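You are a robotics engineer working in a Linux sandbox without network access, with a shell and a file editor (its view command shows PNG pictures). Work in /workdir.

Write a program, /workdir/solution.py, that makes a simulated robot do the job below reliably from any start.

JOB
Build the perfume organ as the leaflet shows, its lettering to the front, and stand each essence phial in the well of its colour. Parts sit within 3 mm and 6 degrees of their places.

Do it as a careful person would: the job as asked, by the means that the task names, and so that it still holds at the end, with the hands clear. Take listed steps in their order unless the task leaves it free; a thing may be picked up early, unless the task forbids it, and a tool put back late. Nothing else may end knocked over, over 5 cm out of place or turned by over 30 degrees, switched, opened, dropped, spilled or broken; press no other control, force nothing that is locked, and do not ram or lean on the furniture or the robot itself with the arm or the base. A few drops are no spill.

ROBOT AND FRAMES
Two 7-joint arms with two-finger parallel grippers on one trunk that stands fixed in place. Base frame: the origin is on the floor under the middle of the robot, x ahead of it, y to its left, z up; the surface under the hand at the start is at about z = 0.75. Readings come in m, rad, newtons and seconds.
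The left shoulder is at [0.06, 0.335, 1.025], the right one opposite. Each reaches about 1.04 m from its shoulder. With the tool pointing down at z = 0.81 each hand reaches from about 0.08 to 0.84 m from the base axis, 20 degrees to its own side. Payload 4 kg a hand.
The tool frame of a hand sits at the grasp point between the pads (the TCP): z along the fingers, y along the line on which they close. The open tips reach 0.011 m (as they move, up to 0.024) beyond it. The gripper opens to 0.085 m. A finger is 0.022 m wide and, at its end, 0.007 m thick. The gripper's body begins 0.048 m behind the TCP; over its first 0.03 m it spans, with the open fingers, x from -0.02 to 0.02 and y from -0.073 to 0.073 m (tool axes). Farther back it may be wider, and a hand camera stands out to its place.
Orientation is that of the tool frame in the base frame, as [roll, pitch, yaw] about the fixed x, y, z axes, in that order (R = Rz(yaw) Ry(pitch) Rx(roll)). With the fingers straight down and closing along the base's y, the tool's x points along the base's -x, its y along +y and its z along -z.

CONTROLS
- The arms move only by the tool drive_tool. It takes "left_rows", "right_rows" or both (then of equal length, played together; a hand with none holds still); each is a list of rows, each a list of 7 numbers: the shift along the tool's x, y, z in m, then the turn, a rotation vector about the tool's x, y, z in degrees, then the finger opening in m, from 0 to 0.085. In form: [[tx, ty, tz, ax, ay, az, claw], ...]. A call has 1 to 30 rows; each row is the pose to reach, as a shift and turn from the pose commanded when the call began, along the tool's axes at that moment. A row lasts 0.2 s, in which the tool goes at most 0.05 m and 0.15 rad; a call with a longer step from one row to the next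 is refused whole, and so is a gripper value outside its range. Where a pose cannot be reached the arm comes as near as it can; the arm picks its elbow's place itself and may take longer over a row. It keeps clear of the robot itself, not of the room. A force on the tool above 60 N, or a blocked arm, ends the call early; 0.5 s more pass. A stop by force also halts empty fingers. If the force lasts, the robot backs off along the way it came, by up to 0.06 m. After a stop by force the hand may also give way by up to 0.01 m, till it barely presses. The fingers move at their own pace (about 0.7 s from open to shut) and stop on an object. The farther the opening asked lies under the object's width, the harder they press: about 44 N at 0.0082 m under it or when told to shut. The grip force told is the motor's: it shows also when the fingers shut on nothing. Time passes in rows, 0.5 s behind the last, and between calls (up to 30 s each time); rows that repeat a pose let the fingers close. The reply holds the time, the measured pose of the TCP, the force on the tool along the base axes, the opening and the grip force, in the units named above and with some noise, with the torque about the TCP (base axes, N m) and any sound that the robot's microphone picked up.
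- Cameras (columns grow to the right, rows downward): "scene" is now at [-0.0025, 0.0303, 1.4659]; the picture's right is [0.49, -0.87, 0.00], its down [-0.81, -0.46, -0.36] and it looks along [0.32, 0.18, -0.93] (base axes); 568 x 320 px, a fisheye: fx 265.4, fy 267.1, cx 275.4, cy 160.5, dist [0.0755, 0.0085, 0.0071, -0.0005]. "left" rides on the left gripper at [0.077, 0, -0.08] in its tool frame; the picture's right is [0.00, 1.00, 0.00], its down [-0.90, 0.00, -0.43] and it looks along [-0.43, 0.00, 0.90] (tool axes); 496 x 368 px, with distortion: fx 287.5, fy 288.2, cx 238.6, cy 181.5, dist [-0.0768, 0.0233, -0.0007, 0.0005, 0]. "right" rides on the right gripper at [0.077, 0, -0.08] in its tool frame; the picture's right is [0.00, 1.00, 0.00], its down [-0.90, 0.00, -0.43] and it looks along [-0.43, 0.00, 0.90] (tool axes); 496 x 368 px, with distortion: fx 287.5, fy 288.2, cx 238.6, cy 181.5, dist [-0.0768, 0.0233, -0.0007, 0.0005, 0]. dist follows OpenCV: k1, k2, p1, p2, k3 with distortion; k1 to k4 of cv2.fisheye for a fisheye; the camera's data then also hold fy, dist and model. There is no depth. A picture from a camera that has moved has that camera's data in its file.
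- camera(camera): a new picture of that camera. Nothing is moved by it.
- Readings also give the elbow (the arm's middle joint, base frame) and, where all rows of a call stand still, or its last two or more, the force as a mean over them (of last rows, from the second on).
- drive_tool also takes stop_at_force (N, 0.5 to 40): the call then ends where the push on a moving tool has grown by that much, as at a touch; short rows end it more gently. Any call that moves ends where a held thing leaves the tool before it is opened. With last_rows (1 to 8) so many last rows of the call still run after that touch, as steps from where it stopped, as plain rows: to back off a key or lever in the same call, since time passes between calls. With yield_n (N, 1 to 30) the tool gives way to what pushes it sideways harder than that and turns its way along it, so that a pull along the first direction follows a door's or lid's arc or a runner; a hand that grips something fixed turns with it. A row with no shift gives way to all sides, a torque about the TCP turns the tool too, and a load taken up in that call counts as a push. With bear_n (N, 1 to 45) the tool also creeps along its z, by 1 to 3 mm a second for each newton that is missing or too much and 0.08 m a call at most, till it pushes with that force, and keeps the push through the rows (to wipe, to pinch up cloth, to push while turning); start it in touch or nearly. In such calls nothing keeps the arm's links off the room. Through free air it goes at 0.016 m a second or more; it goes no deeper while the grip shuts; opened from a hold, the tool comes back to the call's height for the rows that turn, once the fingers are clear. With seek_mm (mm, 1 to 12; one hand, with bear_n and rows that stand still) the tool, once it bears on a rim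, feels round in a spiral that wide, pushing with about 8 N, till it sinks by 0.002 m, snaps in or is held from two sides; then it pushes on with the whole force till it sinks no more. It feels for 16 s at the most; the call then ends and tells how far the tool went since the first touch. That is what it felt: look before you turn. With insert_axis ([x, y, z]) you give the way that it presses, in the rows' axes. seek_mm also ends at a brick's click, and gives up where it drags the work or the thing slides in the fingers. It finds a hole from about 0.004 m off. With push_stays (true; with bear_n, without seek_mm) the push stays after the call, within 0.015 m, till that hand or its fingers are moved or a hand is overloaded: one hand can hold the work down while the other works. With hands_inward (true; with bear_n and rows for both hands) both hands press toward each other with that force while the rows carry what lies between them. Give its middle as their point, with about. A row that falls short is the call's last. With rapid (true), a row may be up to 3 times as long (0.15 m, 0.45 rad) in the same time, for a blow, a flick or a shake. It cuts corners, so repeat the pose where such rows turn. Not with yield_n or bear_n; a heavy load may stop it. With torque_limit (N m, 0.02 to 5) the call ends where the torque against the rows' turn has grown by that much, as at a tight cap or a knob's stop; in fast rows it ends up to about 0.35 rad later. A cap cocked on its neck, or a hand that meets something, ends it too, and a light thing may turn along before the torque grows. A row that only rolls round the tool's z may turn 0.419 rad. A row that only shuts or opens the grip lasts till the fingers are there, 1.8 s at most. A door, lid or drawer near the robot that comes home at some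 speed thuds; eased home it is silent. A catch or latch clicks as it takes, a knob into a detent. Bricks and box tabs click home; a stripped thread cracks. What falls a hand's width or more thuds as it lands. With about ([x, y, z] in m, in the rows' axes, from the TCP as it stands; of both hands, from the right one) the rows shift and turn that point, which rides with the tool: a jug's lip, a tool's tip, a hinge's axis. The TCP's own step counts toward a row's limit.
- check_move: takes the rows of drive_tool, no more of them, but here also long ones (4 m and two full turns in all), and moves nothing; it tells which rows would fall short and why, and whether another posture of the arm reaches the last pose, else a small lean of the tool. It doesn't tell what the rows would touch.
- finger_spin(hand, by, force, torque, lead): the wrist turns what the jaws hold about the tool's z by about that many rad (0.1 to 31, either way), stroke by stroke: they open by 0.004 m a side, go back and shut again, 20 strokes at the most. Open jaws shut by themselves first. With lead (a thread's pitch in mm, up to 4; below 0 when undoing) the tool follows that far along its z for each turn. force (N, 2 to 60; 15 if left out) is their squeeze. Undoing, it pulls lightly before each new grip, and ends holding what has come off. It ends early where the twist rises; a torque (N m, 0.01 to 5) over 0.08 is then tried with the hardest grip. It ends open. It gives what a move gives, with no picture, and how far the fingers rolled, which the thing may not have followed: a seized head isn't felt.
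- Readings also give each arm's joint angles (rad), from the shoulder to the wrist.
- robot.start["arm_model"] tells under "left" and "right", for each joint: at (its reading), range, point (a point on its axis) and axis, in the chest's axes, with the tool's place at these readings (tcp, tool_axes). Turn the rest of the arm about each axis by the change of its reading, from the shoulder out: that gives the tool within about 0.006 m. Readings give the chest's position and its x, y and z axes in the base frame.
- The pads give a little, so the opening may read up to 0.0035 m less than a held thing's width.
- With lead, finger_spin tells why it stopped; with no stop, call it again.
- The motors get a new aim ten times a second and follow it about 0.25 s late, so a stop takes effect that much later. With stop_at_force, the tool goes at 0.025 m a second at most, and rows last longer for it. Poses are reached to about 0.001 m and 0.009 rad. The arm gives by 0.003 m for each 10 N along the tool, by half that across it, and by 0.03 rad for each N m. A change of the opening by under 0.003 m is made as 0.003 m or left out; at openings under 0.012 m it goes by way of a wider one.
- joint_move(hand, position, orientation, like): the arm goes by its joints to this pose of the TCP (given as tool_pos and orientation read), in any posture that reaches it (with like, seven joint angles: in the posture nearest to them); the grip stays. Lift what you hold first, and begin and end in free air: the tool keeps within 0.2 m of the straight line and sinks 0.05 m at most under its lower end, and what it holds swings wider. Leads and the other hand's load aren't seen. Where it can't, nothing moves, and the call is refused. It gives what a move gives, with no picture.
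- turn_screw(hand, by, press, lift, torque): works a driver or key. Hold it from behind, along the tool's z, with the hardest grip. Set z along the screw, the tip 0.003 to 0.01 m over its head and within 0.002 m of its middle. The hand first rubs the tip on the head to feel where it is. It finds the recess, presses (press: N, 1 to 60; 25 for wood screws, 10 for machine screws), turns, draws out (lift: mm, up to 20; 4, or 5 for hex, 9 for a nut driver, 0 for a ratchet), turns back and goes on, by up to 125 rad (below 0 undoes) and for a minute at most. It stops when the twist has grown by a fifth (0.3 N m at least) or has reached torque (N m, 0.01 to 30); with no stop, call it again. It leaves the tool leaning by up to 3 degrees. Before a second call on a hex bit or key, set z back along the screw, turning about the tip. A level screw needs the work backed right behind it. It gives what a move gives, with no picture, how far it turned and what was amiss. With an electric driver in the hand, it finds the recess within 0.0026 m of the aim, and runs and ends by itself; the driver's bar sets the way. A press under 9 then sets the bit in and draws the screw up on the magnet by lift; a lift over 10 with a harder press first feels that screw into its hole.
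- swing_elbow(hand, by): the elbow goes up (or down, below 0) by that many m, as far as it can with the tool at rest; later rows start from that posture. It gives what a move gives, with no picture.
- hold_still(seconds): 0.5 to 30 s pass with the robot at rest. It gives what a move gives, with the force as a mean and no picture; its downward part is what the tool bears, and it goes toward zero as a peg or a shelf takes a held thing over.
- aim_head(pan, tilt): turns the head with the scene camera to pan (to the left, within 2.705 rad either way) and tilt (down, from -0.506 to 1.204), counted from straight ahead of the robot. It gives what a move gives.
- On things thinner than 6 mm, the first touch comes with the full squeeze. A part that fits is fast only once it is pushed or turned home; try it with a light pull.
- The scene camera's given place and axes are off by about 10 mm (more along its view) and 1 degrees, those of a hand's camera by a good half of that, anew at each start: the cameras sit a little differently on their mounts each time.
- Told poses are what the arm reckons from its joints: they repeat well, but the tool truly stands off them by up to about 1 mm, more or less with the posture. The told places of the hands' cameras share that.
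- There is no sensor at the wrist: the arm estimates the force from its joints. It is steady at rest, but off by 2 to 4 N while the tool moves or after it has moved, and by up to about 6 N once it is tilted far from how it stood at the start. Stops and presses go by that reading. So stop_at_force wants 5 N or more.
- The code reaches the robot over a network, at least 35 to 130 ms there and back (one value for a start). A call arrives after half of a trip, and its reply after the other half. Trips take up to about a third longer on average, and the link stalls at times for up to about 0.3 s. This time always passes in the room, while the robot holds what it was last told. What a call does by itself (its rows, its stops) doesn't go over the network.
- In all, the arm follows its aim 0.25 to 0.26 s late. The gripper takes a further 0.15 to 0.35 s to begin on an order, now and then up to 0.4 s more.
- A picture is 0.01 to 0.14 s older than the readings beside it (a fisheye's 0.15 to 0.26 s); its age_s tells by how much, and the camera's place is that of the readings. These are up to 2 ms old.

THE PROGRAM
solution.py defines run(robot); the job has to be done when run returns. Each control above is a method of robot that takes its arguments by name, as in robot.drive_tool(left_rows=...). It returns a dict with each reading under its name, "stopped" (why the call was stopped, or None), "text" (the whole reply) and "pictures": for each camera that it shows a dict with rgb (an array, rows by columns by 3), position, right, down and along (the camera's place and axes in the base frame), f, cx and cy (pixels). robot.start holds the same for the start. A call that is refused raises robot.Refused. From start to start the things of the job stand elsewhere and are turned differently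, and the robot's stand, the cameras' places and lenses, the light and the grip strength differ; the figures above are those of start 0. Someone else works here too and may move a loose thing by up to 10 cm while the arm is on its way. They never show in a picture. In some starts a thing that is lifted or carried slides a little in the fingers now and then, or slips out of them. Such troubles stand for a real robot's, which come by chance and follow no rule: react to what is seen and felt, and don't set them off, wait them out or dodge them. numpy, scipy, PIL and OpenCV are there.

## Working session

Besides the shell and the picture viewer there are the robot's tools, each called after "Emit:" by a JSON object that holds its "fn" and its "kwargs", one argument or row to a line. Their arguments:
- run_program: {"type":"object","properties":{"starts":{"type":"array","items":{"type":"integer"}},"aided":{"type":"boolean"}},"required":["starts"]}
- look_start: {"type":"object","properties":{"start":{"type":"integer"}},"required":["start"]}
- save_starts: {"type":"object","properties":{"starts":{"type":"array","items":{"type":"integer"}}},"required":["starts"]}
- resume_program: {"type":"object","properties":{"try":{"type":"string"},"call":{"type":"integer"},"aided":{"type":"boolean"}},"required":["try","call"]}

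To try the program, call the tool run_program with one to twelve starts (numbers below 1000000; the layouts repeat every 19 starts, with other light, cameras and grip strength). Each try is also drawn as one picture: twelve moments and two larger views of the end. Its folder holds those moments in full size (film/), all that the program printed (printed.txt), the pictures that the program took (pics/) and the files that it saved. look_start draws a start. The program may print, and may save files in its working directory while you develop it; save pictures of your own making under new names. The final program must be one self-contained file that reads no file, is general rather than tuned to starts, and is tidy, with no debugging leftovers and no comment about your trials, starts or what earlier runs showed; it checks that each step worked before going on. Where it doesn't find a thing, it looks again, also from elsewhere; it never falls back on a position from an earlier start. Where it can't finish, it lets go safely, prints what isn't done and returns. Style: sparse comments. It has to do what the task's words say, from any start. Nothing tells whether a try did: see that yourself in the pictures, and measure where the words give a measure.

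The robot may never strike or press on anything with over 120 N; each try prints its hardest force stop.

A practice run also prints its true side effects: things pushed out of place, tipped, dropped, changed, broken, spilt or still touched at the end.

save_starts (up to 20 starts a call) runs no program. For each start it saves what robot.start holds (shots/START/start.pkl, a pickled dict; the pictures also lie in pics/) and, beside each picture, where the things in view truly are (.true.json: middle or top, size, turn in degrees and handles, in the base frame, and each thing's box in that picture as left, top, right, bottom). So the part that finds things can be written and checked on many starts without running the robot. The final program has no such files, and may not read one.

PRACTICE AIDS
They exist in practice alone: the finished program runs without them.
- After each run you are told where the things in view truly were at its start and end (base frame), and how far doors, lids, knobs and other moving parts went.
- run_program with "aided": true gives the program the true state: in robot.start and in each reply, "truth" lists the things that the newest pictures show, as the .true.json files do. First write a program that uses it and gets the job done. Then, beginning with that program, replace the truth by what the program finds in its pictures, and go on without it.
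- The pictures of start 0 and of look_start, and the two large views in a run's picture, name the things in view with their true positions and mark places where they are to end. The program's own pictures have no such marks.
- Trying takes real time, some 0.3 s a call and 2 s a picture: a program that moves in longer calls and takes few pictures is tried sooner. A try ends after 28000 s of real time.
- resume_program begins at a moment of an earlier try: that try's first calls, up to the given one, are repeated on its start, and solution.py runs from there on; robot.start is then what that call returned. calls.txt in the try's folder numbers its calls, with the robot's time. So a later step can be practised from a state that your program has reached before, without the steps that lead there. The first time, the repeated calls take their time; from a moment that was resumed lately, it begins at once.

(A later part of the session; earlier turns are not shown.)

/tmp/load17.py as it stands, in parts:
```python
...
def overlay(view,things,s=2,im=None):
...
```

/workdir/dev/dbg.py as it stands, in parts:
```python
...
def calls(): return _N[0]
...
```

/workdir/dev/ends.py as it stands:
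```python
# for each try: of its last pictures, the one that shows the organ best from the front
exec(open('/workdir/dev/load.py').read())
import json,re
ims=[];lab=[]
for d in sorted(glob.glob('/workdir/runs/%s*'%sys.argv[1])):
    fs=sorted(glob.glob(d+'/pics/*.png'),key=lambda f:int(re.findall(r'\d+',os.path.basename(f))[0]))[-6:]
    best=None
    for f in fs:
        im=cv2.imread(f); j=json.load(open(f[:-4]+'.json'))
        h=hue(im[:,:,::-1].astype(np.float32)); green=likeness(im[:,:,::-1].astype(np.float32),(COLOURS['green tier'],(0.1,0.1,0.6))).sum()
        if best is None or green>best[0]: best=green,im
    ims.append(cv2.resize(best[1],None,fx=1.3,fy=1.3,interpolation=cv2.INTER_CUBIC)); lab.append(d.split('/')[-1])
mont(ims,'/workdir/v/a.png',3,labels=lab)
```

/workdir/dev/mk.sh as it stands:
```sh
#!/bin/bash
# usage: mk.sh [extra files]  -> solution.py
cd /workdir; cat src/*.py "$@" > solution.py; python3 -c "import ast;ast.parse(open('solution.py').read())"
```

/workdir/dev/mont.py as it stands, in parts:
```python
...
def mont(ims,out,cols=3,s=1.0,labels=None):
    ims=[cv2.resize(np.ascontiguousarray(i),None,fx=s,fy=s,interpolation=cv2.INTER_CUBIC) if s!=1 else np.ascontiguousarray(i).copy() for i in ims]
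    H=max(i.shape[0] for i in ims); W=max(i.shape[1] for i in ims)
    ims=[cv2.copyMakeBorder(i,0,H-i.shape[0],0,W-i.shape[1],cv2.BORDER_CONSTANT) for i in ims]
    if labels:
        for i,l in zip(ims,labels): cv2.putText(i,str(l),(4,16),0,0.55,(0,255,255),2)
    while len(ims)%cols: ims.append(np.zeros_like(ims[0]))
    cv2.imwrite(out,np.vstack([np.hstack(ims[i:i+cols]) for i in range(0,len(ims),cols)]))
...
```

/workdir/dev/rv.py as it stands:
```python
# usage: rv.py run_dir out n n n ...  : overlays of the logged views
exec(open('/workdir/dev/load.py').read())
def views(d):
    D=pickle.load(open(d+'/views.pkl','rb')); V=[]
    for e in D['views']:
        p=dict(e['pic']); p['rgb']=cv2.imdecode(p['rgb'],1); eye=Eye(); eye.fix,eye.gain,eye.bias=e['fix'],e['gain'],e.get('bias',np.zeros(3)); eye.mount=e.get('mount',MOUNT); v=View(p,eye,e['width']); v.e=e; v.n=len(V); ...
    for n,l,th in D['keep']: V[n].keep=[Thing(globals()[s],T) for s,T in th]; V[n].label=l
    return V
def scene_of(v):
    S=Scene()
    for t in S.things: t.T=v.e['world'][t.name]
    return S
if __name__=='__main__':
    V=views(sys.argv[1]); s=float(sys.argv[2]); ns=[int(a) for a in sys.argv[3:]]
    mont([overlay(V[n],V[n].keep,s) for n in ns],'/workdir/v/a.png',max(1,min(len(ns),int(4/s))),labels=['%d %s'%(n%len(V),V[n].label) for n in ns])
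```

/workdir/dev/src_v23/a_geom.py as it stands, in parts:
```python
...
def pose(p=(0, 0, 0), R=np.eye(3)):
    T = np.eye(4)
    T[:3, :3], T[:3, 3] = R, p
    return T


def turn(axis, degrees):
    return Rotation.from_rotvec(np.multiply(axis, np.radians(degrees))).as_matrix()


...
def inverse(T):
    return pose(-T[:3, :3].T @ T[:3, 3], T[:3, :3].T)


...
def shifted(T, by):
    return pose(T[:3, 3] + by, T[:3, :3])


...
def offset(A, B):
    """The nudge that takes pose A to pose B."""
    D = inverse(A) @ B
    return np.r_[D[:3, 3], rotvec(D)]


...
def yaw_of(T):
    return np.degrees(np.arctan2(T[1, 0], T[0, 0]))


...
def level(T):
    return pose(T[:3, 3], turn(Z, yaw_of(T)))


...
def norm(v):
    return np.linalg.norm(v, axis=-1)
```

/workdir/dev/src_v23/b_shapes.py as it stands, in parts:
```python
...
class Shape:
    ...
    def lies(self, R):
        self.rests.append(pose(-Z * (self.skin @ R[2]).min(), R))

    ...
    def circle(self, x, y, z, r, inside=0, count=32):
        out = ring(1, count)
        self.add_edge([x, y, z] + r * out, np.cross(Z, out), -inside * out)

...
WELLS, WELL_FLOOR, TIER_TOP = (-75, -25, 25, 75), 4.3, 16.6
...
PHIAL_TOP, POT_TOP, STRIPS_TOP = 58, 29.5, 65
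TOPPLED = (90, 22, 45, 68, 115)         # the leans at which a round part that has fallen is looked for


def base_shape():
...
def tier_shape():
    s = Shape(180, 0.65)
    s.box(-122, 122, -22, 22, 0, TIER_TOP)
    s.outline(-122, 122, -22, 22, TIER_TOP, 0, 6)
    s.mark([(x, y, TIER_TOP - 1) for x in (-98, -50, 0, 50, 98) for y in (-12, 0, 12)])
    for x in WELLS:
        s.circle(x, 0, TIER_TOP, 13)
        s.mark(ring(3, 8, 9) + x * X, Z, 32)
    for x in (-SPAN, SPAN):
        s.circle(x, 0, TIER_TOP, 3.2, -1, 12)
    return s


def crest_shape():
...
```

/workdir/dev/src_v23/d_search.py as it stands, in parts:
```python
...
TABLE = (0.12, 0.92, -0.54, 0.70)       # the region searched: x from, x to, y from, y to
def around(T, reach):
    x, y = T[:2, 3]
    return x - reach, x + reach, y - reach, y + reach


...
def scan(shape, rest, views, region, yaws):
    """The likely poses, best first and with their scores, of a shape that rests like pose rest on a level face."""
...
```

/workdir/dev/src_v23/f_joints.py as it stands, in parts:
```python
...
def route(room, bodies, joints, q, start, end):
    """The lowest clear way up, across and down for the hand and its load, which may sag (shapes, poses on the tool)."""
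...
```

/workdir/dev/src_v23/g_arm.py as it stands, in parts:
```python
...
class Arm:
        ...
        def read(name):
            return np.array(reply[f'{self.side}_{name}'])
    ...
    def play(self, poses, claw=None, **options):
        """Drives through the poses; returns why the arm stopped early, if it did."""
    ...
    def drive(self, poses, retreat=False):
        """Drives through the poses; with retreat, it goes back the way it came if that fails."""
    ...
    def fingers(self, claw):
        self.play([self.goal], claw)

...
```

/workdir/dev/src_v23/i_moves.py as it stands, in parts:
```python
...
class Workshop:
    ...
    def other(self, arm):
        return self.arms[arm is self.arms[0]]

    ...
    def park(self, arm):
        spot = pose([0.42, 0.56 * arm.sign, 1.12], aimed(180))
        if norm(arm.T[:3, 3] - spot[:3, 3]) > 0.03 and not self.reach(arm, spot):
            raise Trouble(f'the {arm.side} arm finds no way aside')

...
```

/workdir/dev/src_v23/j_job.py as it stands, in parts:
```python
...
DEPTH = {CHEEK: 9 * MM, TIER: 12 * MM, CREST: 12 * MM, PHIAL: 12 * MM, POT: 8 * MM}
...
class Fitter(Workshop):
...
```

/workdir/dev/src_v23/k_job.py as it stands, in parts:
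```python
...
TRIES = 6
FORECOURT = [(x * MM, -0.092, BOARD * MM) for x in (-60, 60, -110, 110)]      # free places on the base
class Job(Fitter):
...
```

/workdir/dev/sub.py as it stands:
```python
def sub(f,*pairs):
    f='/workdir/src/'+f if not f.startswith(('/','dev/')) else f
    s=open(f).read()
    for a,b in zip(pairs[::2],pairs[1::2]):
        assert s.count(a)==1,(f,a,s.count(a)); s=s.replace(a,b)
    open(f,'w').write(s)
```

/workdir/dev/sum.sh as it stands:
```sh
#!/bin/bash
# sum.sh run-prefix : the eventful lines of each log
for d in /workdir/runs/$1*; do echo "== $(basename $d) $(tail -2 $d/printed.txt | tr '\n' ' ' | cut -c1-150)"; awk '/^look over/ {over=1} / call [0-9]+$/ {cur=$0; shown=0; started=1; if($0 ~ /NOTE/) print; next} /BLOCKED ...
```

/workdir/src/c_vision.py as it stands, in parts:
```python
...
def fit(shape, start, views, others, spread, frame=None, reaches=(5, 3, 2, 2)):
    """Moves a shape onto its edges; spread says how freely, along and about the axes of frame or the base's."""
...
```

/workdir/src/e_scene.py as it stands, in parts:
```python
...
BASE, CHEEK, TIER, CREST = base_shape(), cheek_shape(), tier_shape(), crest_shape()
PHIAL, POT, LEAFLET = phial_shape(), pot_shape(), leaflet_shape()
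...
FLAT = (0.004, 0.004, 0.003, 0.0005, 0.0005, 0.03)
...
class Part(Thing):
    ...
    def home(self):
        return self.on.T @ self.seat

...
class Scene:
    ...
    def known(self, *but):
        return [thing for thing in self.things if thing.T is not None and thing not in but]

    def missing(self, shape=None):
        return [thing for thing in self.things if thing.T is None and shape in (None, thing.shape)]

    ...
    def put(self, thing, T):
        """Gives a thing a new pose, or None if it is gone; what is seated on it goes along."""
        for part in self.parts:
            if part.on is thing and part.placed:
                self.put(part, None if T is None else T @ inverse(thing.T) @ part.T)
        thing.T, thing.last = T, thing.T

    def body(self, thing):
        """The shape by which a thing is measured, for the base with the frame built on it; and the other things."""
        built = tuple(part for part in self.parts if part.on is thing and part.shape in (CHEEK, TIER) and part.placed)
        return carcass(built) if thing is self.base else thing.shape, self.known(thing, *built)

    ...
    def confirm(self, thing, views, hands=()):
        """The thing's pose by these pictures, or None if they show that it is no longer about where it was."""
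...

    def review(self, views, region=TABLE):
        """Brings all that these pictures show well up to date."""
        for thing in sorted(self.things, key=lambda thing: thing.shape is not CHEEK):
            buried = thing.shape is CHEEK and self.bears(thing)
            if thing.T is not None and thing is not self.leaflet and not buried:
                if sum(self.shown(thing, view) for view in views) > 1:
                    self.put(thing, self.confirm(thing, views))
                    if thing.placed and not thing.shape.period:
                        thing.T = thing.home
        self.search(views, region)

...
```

View /workdir/v/a.png

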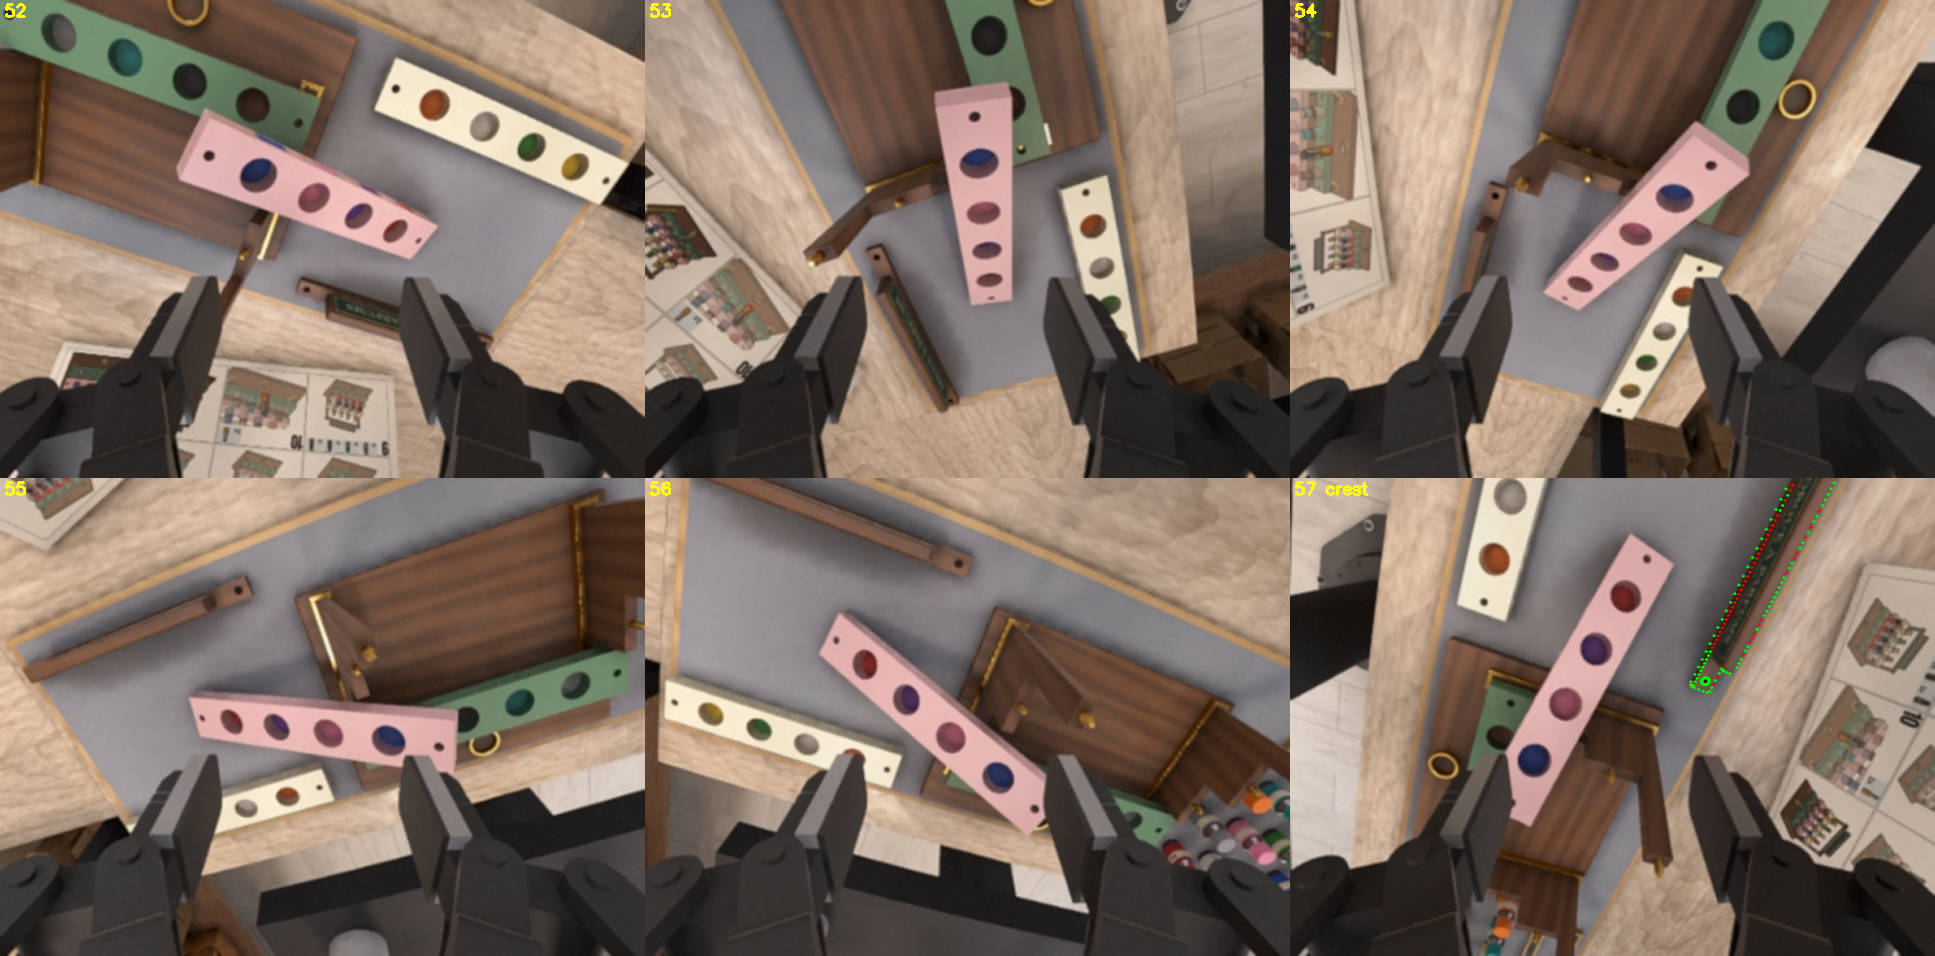

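```bash
cd /workdir && grep -l "base is not where\|sweep for base" runs/*/log.txt; sed -n '/^class Thing/,$p' src/b_shapes.py; grep -n "base.T is\|scene.base\b" src/*.py | cut -c1-170; cat dev/state.py; cat dev/drop.py | head -40
```

```text
runs/022_start31/log.txt
runs/035_start73/log.txt
runs/035_start75/log.txt
runs/036_start75/log.txt
runs/042_start135/log.txt
runs/043_start138/log.txt
class Thing:
    def __init__(self, shape, T=None, name=''):
        self.shape, self.T, self.name = shape, T, name

    @property
    def middle(self):
        return apply(self.T, self.shape.ball[0])

    def distance(self, points):
        return self.shape.distance(apply(inverse(self.T), points))

    def clashes(self, others):
        inner = apply(self.T, self.shape.inner)
        return any(other.distance(inner) < 0 for other in others)

src/e_scene.py:145:            if plain < len(self.missing(shape)) and self.base.T is not None:
src/i_moves.py:92:        views, base, height = [], self.scene.base, self.scene.level
src/i_moves.py:109:        scene, base, views, sightings = self.scene, self.scene.base, [], {}
src/j_job.py:43:        for thing in scene.known(part, scene.leaflet, scene.base):
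src/k_job.py:34:        shape, base, room = part.shape, self.scene.base, Room(self.scene, part)
src/k_job.py:36:        inward = [(T, offset(T, base.T if base.T is not None else T)[:3]) for T in self.plots]
src/k_job.py:38:        if base.T is not None and shape is CHEEK:
src/k_job.py:42:            spots += [base.T @ pose(spot) for spot in FORECOURT if base.T is not None]
src/k_job.py:116:                lost = [thing for thing in scene.missing() if self.hunts[thing] < (TRIES if thing in (part, scene.base) else 2)]
src/k_job.py:123:                elif checked != self.tries and scene.base.T is not None:
src/k_job.py:126:                    self.relocate(apply(scene.base.T, [0, 0.02, 0.12]))
# state.py run call : prints a survey replacement that restores the state of that run at that call
import pickle,sys,numpy as np,re
d,n=sys.argv[1],int(sys.argv[2]); V=pickle.load(open(d+'/views.pkl','rb'))['views']
after=[v for v in V if v['call']>n][0]
cal={l.split()[1]:np.array([float(x) for x in re.findall(r'-?\d+\.\d*',l.split(']')[1])]) for l in open(d+'/log.txt') if l.startswith('cal')}
eyes={s:[(v['fix'].tolist(),v['gain'].tolist()) for v in V if v['side']==s and v['call']>80][0] for s in ('left','right')}
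print('\n_W=%r\n_E=%r\n_B=%r'%({k:None if T is None else T.tolist() for k,T in after['world'].items()},eyes,((cal['right']-cal['left'])/2000).tolist()))
print('''def _survey(self):
    for t in self.scene.things: t.T=None if _W[t.name] is None else np.array(_W[t.name])
    for a in self.arms:
        a.eye.fix,a.eye.gain=map(np.array,_E[a.side]); a.correct(np.array(_B)*a.sign); a.claw=a.width; a.look()
    self.scene.level=self.scene.base.T[2,3]
    self.spots=[]
Workshop.survey=_survey''')

_pick=Fitter.pick
def _drop(self,part,plan):
    _pick(self,part,plan)
    if part.name in DROPS:
        where,off,tilt=DROPS.pop(part.name); arm=plan.arm
        P0=(shifted(part.T,np.array(off)) if where=='here' else pose(apply(self.scene.base.T,off),part.T[:3,:3]))
        for t,a in itertools.product((tilt,-tilt,0.7*tilt,-0.7*tilt),(0,) if where=='here' else (0,30,-30,60,-60,90,-90,130,-130,180)):
            ax=arm.T[:3,0 if part.shape.period else 1]
            T=pose(P0[:3,3],turn(Z,a)@turn(ax,t)@P0[:3,:3])@inverse(arm.hold)
            if arm.reaches(T,0.25) and (where=='here' or self.travel(arm,T)): break
        else: return
        if where=='here': arm.line(T)
        dbg('NOTE drop',part.name,T[:3,3]*1000,'call',calls())
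        arm.fingers(arm.grip.opening); arm.play([arm.goal]*4); arm.fingers(0)
Fitter.pick=_drop
```

```bash
cd /workdir && for r in 022_start31 035_start73 035_start75 036_start75 042_start135; do echo $r; grep -n -B3 "base is not where\|sweep for base" runs/$r/log.txt | cut -c1-130 | head -9; done; grep -h "confirm base" runs/04*/log.txt runs/039*/log.txt | sed 's/\[[0-9, ]*\]//' | awk '{print $3,$4}' | sort | awk 'NR<=12' | tr '\n' ';'; sed -n '/def distance/,/def contour/p' src/b_shapes.py | head -20
```

```text
022_start31
292- grip 23.1 [ 4.1 -0.5 -2.9]
293- hand 139 0.99 0.99 16 [ 0.   0.2  0.1 -0.  -0.1 -0. ]
294- seat 0.49 123 [ 0.2  0.1 -0.9 -0.  -0.2 -2.1]
295:TROUBLE 460 ('the base is not where it was',) None
035_start73
50-  found pink tier 0.90 hue 0.1 lean 0 [463.6 338.1 743.7]
51-  found cream tier 0.91 hue 0.2 lean 0 [311.6 338.1 743.7]
52-  found crest 0.66 hue 0.0 lean 0 [529.1 338.  742.3]
53: sweep for base [0.4 0.1 0.8]
--
83-  found red phial 0.74 hue 0.0 lean 0 [ 303.2 -145.1  758.9]
84-  found teal phial 0.83 hue 0.1 lean 0 [ 419.3 -204.4  759.3]
85-  found grey phial 0.67 hue 0.0 lean 0 [ 361.4 -145.2  758.8]
86: sweep for base [0.4 0.1 0.8]
035_start75
95-   refit | 0.62 0.09 98 [-2.2  0.4 -0.1  1.4  0.6 -0.5] | 0.71 0.13 102 [-2.6  7.3 -4.  64.8  3.5 -3.1]
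96- SLID 49 0.62 0.09 98 [-0.3  2.2  0.1 -0.5 -1.4  0.6]
97- seat 0.08 48 [-0.   0.4 -0.  -0.  -0.  -0.1]
98:TROUBLE 130 ('the base is not where it was',) None
--
140-   refit | 0.35 0.29 379 [ 1.1 -1.3  1.3 -0.7 -0.1  0. ] | 0.43 0.40 381 [  0.2  -1.8   3.1 -68.1  51.8   5. ]
141-  confirm grey phial [58, 59, 60, 61, 62, 63] 0.35 0.29 379 hue 0.5 [ 1.1 -1.3  1.3 -0.7 -0.1  0. ]
142-  found brown phial 0.54 hue 1.8 lean 0 [ 274.2 -163.9  742.9]
143: sweep for base None
036_start75
67-  confirm cream tier [43, 44, 45, 46, 47, 48] 1.00 0.99 1264 hue 0.2 [ 0.1 -0.1 -0.9  1.4  1.9  0.3]
68-  confirm crest [43, 44, 45, 46, 47, 48] 0.82 0.79 934 hue 0.3 [-0.7 -0.2  0.5  1.6  1.2  5.5]
69-  found green tier 0.99 hue 0.3 lean 0 [342.7 339.4 758.1]
70: sweep for base None
--
86-  confirm grey phial [49, 50, 51, 52, 53, 54, 55, 56, 57, 58, 59, 60] 0.82 0.77 536 hue 0.0 [ 0.1 -0.3  0.1  0.7  2.7 -0.1]
87-  confirm strip pot [49, 50, 51, 52, 53, 54, 55, 56, 57, 58, 59, 60] 0.90 0.88 220 hue 1.2 [ 0.7 -0.1 -0.5 -0.8 -0.4 -0. ]
88-  found left cheek 0.77 hue 0.1 lean 0 [377.7 -62.3 771.7]
89: sweep for base [0.4 0.  0.8]
042_start135
103- high 9.2 [ -6.8  -2.3   2.3  -8.6 -54.6 -17.1]
104- hand 58 0.98 0.96 179 [-0.   0.   0.  -0.1  0.2 -0.4]
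105- seat 0.26 42 [-0.4  0.6  0.  -0.   0.  -0.2]
106:TROUBLE 158 ('the base is not where it was',) None
--
118-   refit | 0.74 0.72 233 [ 0.3  2.1 -4.4 -3.8  0.   0.2] | 0.82 0.78 234 [ -0.    1.1  -5.  -26.    4.4   5.3]
119-  confirm grey phial [61, 62, 63, 64, 65, 66] 0.74 0.72 233 hue 0.0 [ 0.1  2.1 -4.4 -3.8 -0.2  0.2]
120-  confirm strip pot [61, 62, 63, 64, 65, 66] 0.82 0.74 109 hue 3.3 [-1.7  0.4 -3.2 -0.8 -0.4 -0. ]
121: sweep for base [0.2 0.1 0.8]
0.42 0.30;0.47 0.28;0.56 0.39;0.62 0.45;0.64 0.50;0.65 0.49;0.66 0.49;0.66 0.51;0.68 0.54;0.68 0.61;0.72 0.65;0.73 0.56;    def distance(self, points):
        """How near the points come to the solids (below zero: inside), up to a finger's length."""
        lo, hi = self.corners.min(0) - FAR, self.corners.max(0) + FAR
        points = points[((points > lo) & (points < hi)).all(1)]
        least = FAR
        for lo, hi, is_round in self.solids if len(points) else ():
            out = np.maximum(lo - points, points - hi)
            if is_round:
                out = np.c_[norm(points[:, :2]) - hi[0], out[:, 2]]
            least = min(least, (norm(np.maximum(out, 0)) + np.minimum(out.max(1), 0)).min())
        return least

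    def contour(self, eye):
    def distance(self, points):
        return self.shape.distance(apply(inverse(self.T), points))

    def clashes(self, others):
        inner = apply(self.T, self.shape.inner)
        return any(other.distance(inner) < 0 for other in others)
```

```bash
cd /workdir && cat > /tmp/e.py <<'E'
exec(open('/workdir/dev/sub.py').read())
sub('b_shapes.py',
'''        s.circle(x, 0, TIER_TOP, 3.2, -1, 12)
''','''        s.circle(x, 0, TIER_TOP, 3.2, -1, 12)
    for axis, lean in PROPPED:
        s.lies(turn(axis, lean))
''',
'''TOPPLED = (90, 22, 45, 68, 115)         # the leans at which a round part that has fallen is looked for
''','''TOPPLED = (90, 22, 45, 68, 115)         # the leans at which a round part that has fallen is looked for
PROPPED = ((Y, 12), (Y, 24), (Y, 36), (X, 30))      # the same for a tier
''')
sub('e_scene.py',
'''    def review(self, views, region=TABLE):''','''    def track(self, views):
        """The base's pose; where it is not made out, something lies on it, unless it shows plainly nearby."""
        (shape, others), last = self.body(self.base), self.base.T
        T = self.confirm(self.base, views)
        if T is not None:
            return level(T)
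        hits = scan(shape, pose(self.level * Z), views, around(last, 0.12), yaw_of(last) + np.arange(-30, 31, 2))
        fits = sorted((fit(shape, T, views, others, FLAT) for _, T in hits[:3]), key=merit)
        return level(fits[-1].T) if fits and fits[-1].support > 0.6 else last

    def review(self, views, region=TABLE):''',
'''self.put(thing, self.confirm(thing, views))''','''self.put(thing, self.track(views) if thing is self.base else self.confirm(thing, views))''',
'''            if plain < len(self.missing(shape)) and self.base.T is not None:''','''            if plain < len(self.missing(shape)):''')
sub('k_job.py',
'''offset(T, base.T if base.T is not None else T)[:3]''','''offset(T, base.T)[:3]''',
'''        if base.T is not None and shape is CHEEK:''','''        if shape is CHEEK:''',
''' for spot in FORECOURT if base.T is not None]''',''' for spot in FORECOURT]''',
'''(TRIES if thing in (part, scene.base) else 2)''','''(TRIES if thing is part else 2)''',
'''elif checked != self.tries and scene.base.T is not None:''','''elif checked != self.tries:''')
E
python3 /tmp/e.py; cat > dev/t_f1.py <<'E'
exec(open('/workdir/dev/rv.py').read().split("if __name__")[0])
dbg=lambda *a:print(*a)
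d=sys.argv[1]; ns=list(range(int(sys.argv[2]),int(sys.argv[3])+1)); V=views(d); vs=[V[n] for n in ns]; S=scene_of(vs[0]); S.level=S.base.T[2,3]
t=time.time(); S.review(vs,around(pose([float(sys.argv[4]),float(sys.argv[5]),0]),0.22)); print('time',time.time()-t,[p.name for p in S.missing()],[p.name for p in S.parts if p.placed])
mont([overlay(v,S.known(),1.3) for v in vs],'/workdir/v/a.png',3)
E
python3 dev/t_f1.py runs/043_start138 52 57 0.5 0.2 | cut -c1-160
```

```text
   refit | 0.42 0.30 2775 [ 0.47  0.3   0.69 -5.98 11.   -0.15] | 0.44 0.35 2784 [-0.19  0.66  1.46 -0.26 27.71 -2.43]
  confirm base [52, 53, 54, 55, 56, 57] 0.42 0.30 2775 hue 0.0 [ 0.3  -0.47  0.69 11.    5.99 -0.16]
   refit | 0.72 0.70 887 [ 1.18 -0.19  0.36 -0.4   1.75  1.9 ] | 0.73 0.70 888 [ 1.18 -0.33  0.38 -9.27  2.35  1.69]
  confirm green tier [52, 53, 54, 55, 56, 57] 0.72 0.70 887 hue 0.5 [-0.2  -1.18  0.36  1.76  0.38  1.9 ]
  confirm cream tier [52, 53, 54, 55, 56, 57] 1.00 1.00 1002 hue 0.1 [-0.13 -0.49  0.7   1.78  1.16  0.7 ]
  confirm crest [52, 53, 54, 55, 56, 57] 0.81 0.78 893 hue 0.1 [-0.14 -0.47  0.9   0.42  4.07  1.11]
   refit | 0.13 0.08 1002 [ 1.31 -0.24 -0.64 -0.22 -1.66 43.15] | 0.14 0.09 933 [ -1.41  -0.73   5.13 125.03 -79.5   15.97]
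   refit | 0.13 0.12 1026 [ 2.42  1.51  0.1  -0.45  0.81 10.48] | 0.16 0.10 965 [   2.63   -3.87    7.91 -167.72  -34.98  -32.7 ]
  found pink tier 0.99 hue 0.1 lean 27 [499.51 254.74 814.29]
  found pink tier 0.99 hue 0.1 lean 27 [499.51 254.74 814.29]
time 33.29218077659607 [] ['left cheek', 'right cheek', 'green tier']
```

View /workdir/v/a.png

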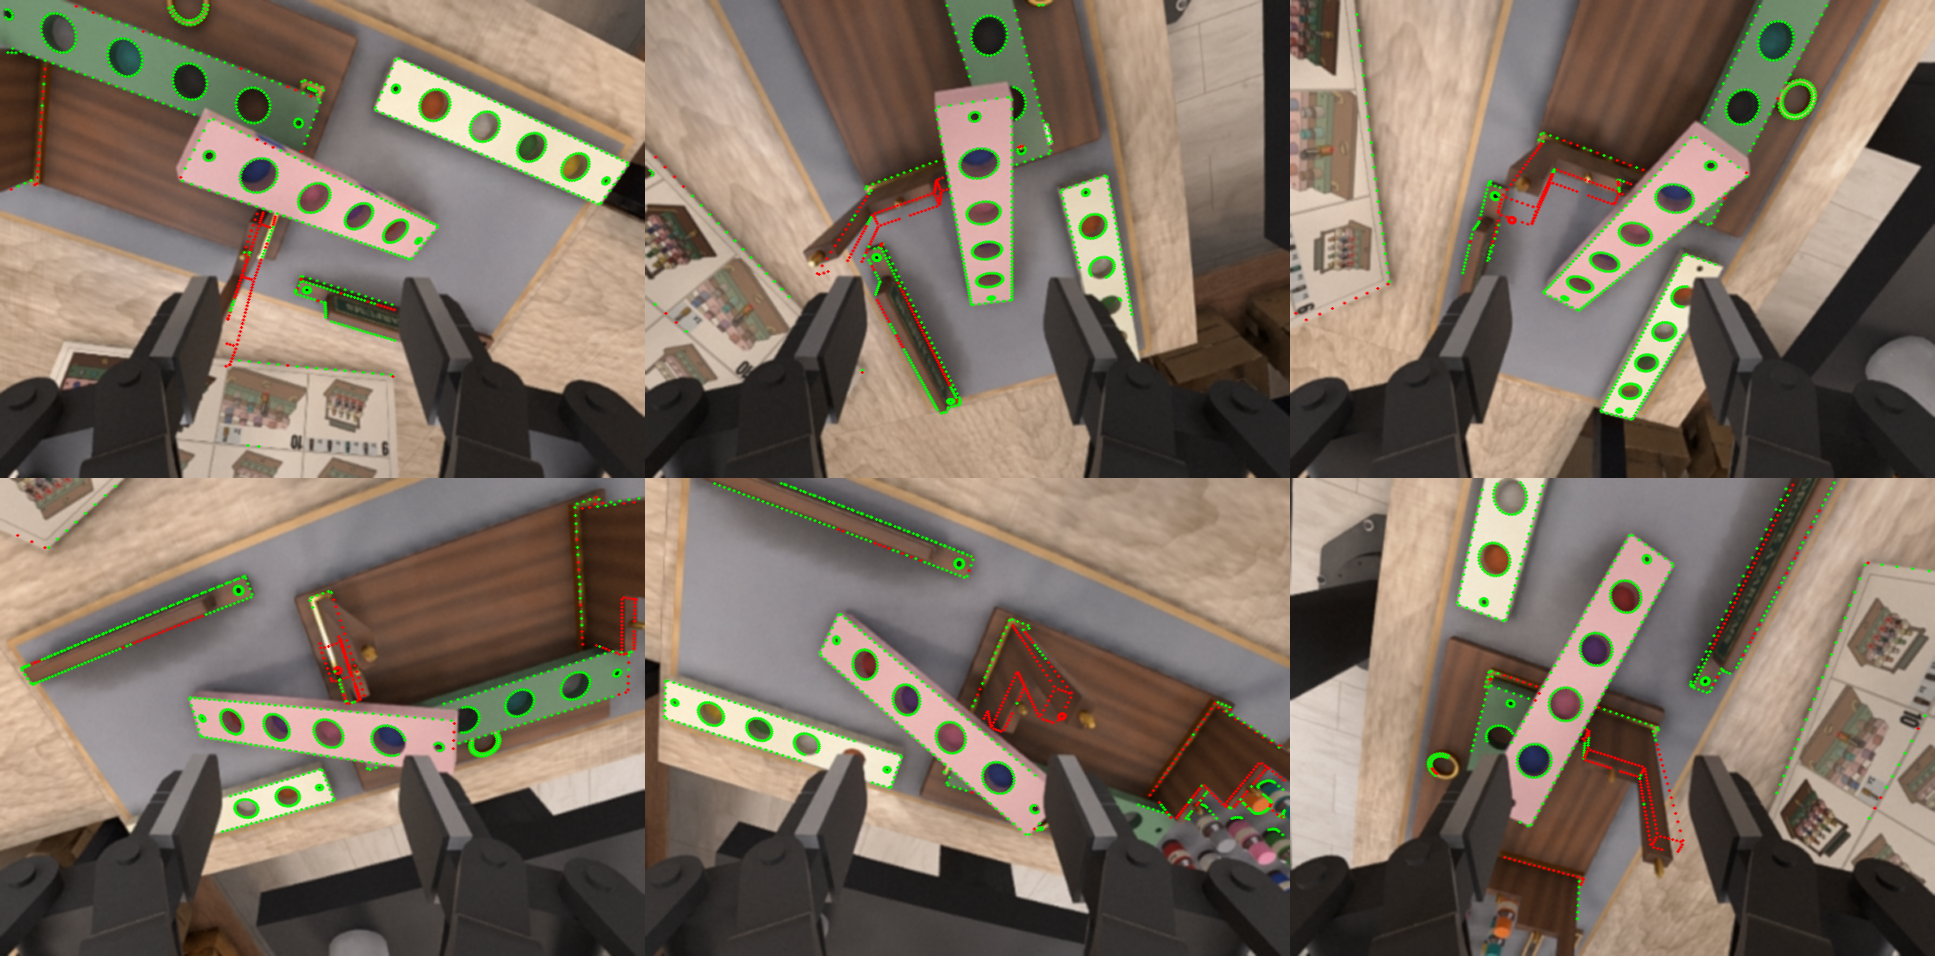

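```bash
cd /workdir && sed -i "s/a.eye.fix,a.eye.gain=map(np.array,_E\[a.side\]);/a.eye.fix,a.eye.gain,a.eye.mount=map(np.array,_E[a.side]);/; s/(v\['fix'\].tolist(),v\['gain'\].tolist())/(v['fix'].tolist(),v['gain'].tolist(),v['mount'].tolist())/" dev/state.py && python3 dev/state.py runs/043_start138 140 > /tmp/st.py; cat >> /tmp/st.py <<'E'
_np=Job.next_part
def _n(self):
    p=_np(self)
    return None if p is not None and p.shape is PHIAL else p
Job.next_part=_n
E
dev/mk.sh dev/dbg.py /tmp/st.py; sed -n '138,143p' runs/043_start138/calls.txt | cut -c1-150
```

```text
138 274.6 s drive_tool
139 277.5 s drive_tool
140 279.0 s drive_tool
141 282.2 s drive_tool
142 282.3 s camera
143 284.9 s drive_tool
```

Emit:
{"fn": "resume_program", "kwargs": {
  "try": "043_start138",
  "call": 140,
  "aided": true
}}

```text
start 138: the program ran to its end; ended at 460 s after 103 calls; force stops 0; side effects: none; picture: runs/044_start138/film.png
truly, at the start (base frame, m): organ base middle [0.488, 0.1, 0.77], turned -90.0 degrees; stepped cheek middle [0.576, -0.218, 0.845], turned -180.0 degrees; stepped cheek middle [0.628, -0.218, 0.845], turned -180.0 degrees; green tier middle [0.479, 0.39, 0.767], turned -90.0 degrees; brown essence phial middle [0.461, -0.272, 0.788], turned -69.0 degrees; black essence phial middle [0.393, -0.203, 0.788], turned -111.0 degrees; teal essence phial middle [0.519, -0.154, 0.788], turned -43.0 degrees; grey essence phial middle [0.461, -0.095, 0.788], turned -108.0 degrees; pink tier middle [0.555, 0.39, 0.767], turned -90.0 degrees; red essence phial middle [0.403, -0.095, 0.788], turned -160.0 degrees; purple essence phial middle [0.519, -0.272, 0.788], turned -17.0 degrees; pink essence phial middle [0.461, -0.154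, 0.788], turned -95.0 degrees; blue essence phial middle [0.403, -0.272, 0.788], turned -121.0 degrees; cream tier middle [0.403, 0.39, 0.767], turned -90.0 degrees; yellow essence phial middle [0.519, -0.213, 0.788], turned -30.0 degrees; green essence phial middle [0.461, -0.213, 0.788], turned -82.0 degrees
truly, at the end (base frame, m): organ base middle [0.488, 0.1, 0.77], turned -90.0 degrees; stepped cheek middle [0.51, 0.212, 0.859], turned -90.0 degrees; stepped cheek middle [0.509, -0.012, 0.859], turned -90.0 degrees; green tier middle [0.452, 0.1, 0.801], turned -90.0 degrees; brown essence phial middle [0.461, -0.272, 0.788], turned -69.0 degrees; black essence phial middle [0.393, -0.203, 0.788], turned -111.0 degrees; teal essence phial middle [0.519, -0.154, 0.788], turned -43.0 degrees; grey essence phial middle [0.461, -0.095, 0.788], turned -108.0 degrees; pink tier middle [0.501, 0.1, 0.833], turned -90.0 degrees; red essence phial middle [0.403, -0.095, 0.788], turned -160.0 degrees; purple essence phial middle [0.519, -0.272, 0.788], turned -17.0 degrees; pink essence phial middle [0.461, -0.154, 0.788], turned -95.0 degrees; blue essence phial middle [0.403, -0.272, 0.788], turned -121.0 degrees; cream tier middle [0.549, 0.1, 0.865], turned -90.0 degrees; yellow essence phial middle [0.519, -0.213, 0.788], turned -30.0 degrees; green essence phial middle [0.461, -0.213, 0.788], turned -82.0 degrees
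Not in place: yellow phial, green phial, white phial, orange phial, red phial, purple phial, pink phial, blue phial, brown phial, black phial, teal phial, grey phial, strip pot
calls 103 sim 459.7 pics 41 real 198
```

```bash
cd /workdir && cat > dev/drop2.py <<'E'

_place=Fitter.place; _rng=[None]; _todo=[]
def _p(self,part,plan):
    arm=plan.arm
    if _rng[0] is None:
        _rng[0]=np.random.default_rng(int(abs(self.robot.start['left_tool_pos'][0])*1e4+self.robot.start['pictures']['left']['rgb'].sum())+SEED)
        _todo.extend(WHICH(_rng[0]))
    if part.name in _todo:
        _todo.remove(part.name)
        spin=pose(R=(inverse(part.home)@plan.place)[:3,:3])
        end=shifted(part.home@spin@inverse(arm.hold),(DEPTH[part.shape]+0.05)*Z)
        self.park(self.other(arm)); way=self.route(arm,end)
        if way:
            near=[k for k,T in enumerate(way) if norm((T@arm.hold-part.home)[:2,3])<REACH]
            k=_rng[0].choice(near); arm.drive(way[:k+1])
            dbg('NOTE drop',part.name,(inverse(self.scene.base.T)@part.T)[:3,3]*1000,'call',calls())
            arm.fingers(arm.grip.opening); arm.play([arm.goal]*4); arm.fingers(0)
    _place(self,part,plan)
Fitter.place=_p
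E
cat > /tmp/st.py <<'E'
SEED=0; REACH=0.2
WHICH=lambda r:[['green tier','pink tier','pink tier','cream tier','cream tier'][r.integers(5)],'crest']
_np=Job.next_part
def _n(self):
    p=_np(self)
    return None if p is not None and p.shape in (PHIAL,POT) else p
Job.next_part=_n
E
dev/mk.sh dev/dbg.py dev/drop2.py /tmp/st.py; dev/sum.sh 043_start14 130 14; python3 dev/ends.py 043
```

```text
== 043_start140 The perfume organ is built and filled. calls 528 sim 1024.9 pics 168 real 1291 
green tier left 1.3 call 109
TROUBLE 117 ('the green tier is not where it was',) None
  found green tier 0.99 hue 0.2 lean 0 [494.7 414.3 759.2]
strip pot right 3.3 call 473
 BLOCKED [ 1.1 -0.1  6.  -3.7 -2.3 -1. ] [-0.6 -5.1  1.5] stopped in row 10 
 SEEK [  1.5   0.9  -0.3 -19.9  15.8  -6.3] [-1.4 -3.   2.8] stopped in row 3 (right hand): it sank and bears again, or i
TROUBLE 494 ('the strip pot needs a look from all sides',) None
== 043_start141 The perfume organ is built and filled. calls 514 sim 957.0 pics 154 real 1247 
== 043_start142 The perfume organ is built and filled. calls 495 sim 891.0 pics 154 real 1215 
== 043_start143 The perfume organ is built and filled. calls 511 sim 975.0 pics 154 real 1266 
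== 043_start144 The perfume organ is built and filled. calls 472 sim 834.9 pics 154 real 1167 
== 043_start145 The perfume organ is built and filled. calls 496 sim 898.2 pics 154 real 1205 
== 043_start146 The perfume organ is built and filled. calls 510 sim 929.2 pics 163 real 1236 
right cheek right 2.0 call 95
 BLOCKED [ 0.1  1.5  8.9  1.8  2.3 -2.9] [0.3 0.7 1.9] stopped in row 8 (
 SEEK [  0.4  -1.4   0.9 -15.6  12.1  -2.9] [0.1 1.5 1.5] stopped in row 3 (right hand): it sank and bears again, or i
crest left 2.7 call 184
TROUBLE 191 ('the crest is not where it was',) None
  found crest 0.83 hue 0.5 lean 0 [619.7 290.7 759.7]
crest left 2.7 call 208
 SLID 77 0.77 0.78 63 [ 0.2 -0.2  1.2  0.  28.4  1.7]
== 043_start147 The perfume organ is built and filled. calls 608 sim 1217.0 pics 189 real 1435 
left cheek left 6.3 call 65
TROUBLE 77 ('the left cheek slipped out of the fingers',) None
  found left cheek 0.80 hue 0.0 lean 0 [ 626.9 -169.   758.2]
left cheek left 6.2 call 92
 BLOCKED [ 0.2  3.2 20.7  9.2  6.3  2.2] [ 0.9 -1.5  1.4] stopped in row 10 
 SEEK [ 1.   5.2 18.4  5.4 -0.  -3.5] [-0.6 -1.9  5.2] None
 BLOCKED [ 0.7  0.9 21.6 -1.   4.4 -0.2] [-0.9  0.3  1. ] stopped in row 5 (
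 SEEK [ 1.  -1.5 20.4 -5.6  6.4 13.3] [ 1.  -0.1  3.3] None
 SLID 47 0.69 0.67 61 [12.9 -0.4 11.   0.1 29.  -0.3]
 SLID 50 0.80 0.95 59 [-0.8 -0.3  0.   0.  55.1 -0.1]
 BLOCKED [-0.1  2.2  3.8  3.6  4.  -2.4] [ 1.3 -0.8  0.7] stopped in row 14 
 SEEK [ -1.2  -4.9   2.1 -58.3  -2.6  22.8] [-7.4 -1.   9.1] None
 SLID 51 0.84 0.87 59 [  0.5   0.4  -0.7  -0.  -49.    0. ]
pink tier left 1.2 call 185
== 043_start148 The perfume organ is built and filled. calls 519 sim 966.5 pics 160 real 1272 
strip pot right 4.2 call 462
TROUBLE 482 ('the strip pot needs a look from all sides',) None
== 043_start149 The perfume organ is built and filled. calls 522 sim 990.5 pics 163 real 1254 
left cheek right 2.2 call 71
TROUBLE 84 ('the left cheek slipped out of the fingers',) None
  found left cheek 0.62 hue 0.0 lean 3 [401.1 162.2 776.6]
right cheek right 2.0 call 120
 SLID 47 0.78 0.87 68 [ 1.3  0.   3.9  0.  -3.4 -0. ]
white phial left 2.0 call 266
 SLID 94 0.69 0.67 95 [-0.8 -0.2 -0.4  1.8 36.9  0. ]
pink phial right 1.9 call 353
 SLID 118 0.69 0.70 96 [ 1.4  0.1  1.8 -0.1 -6.2 -0. ]
```

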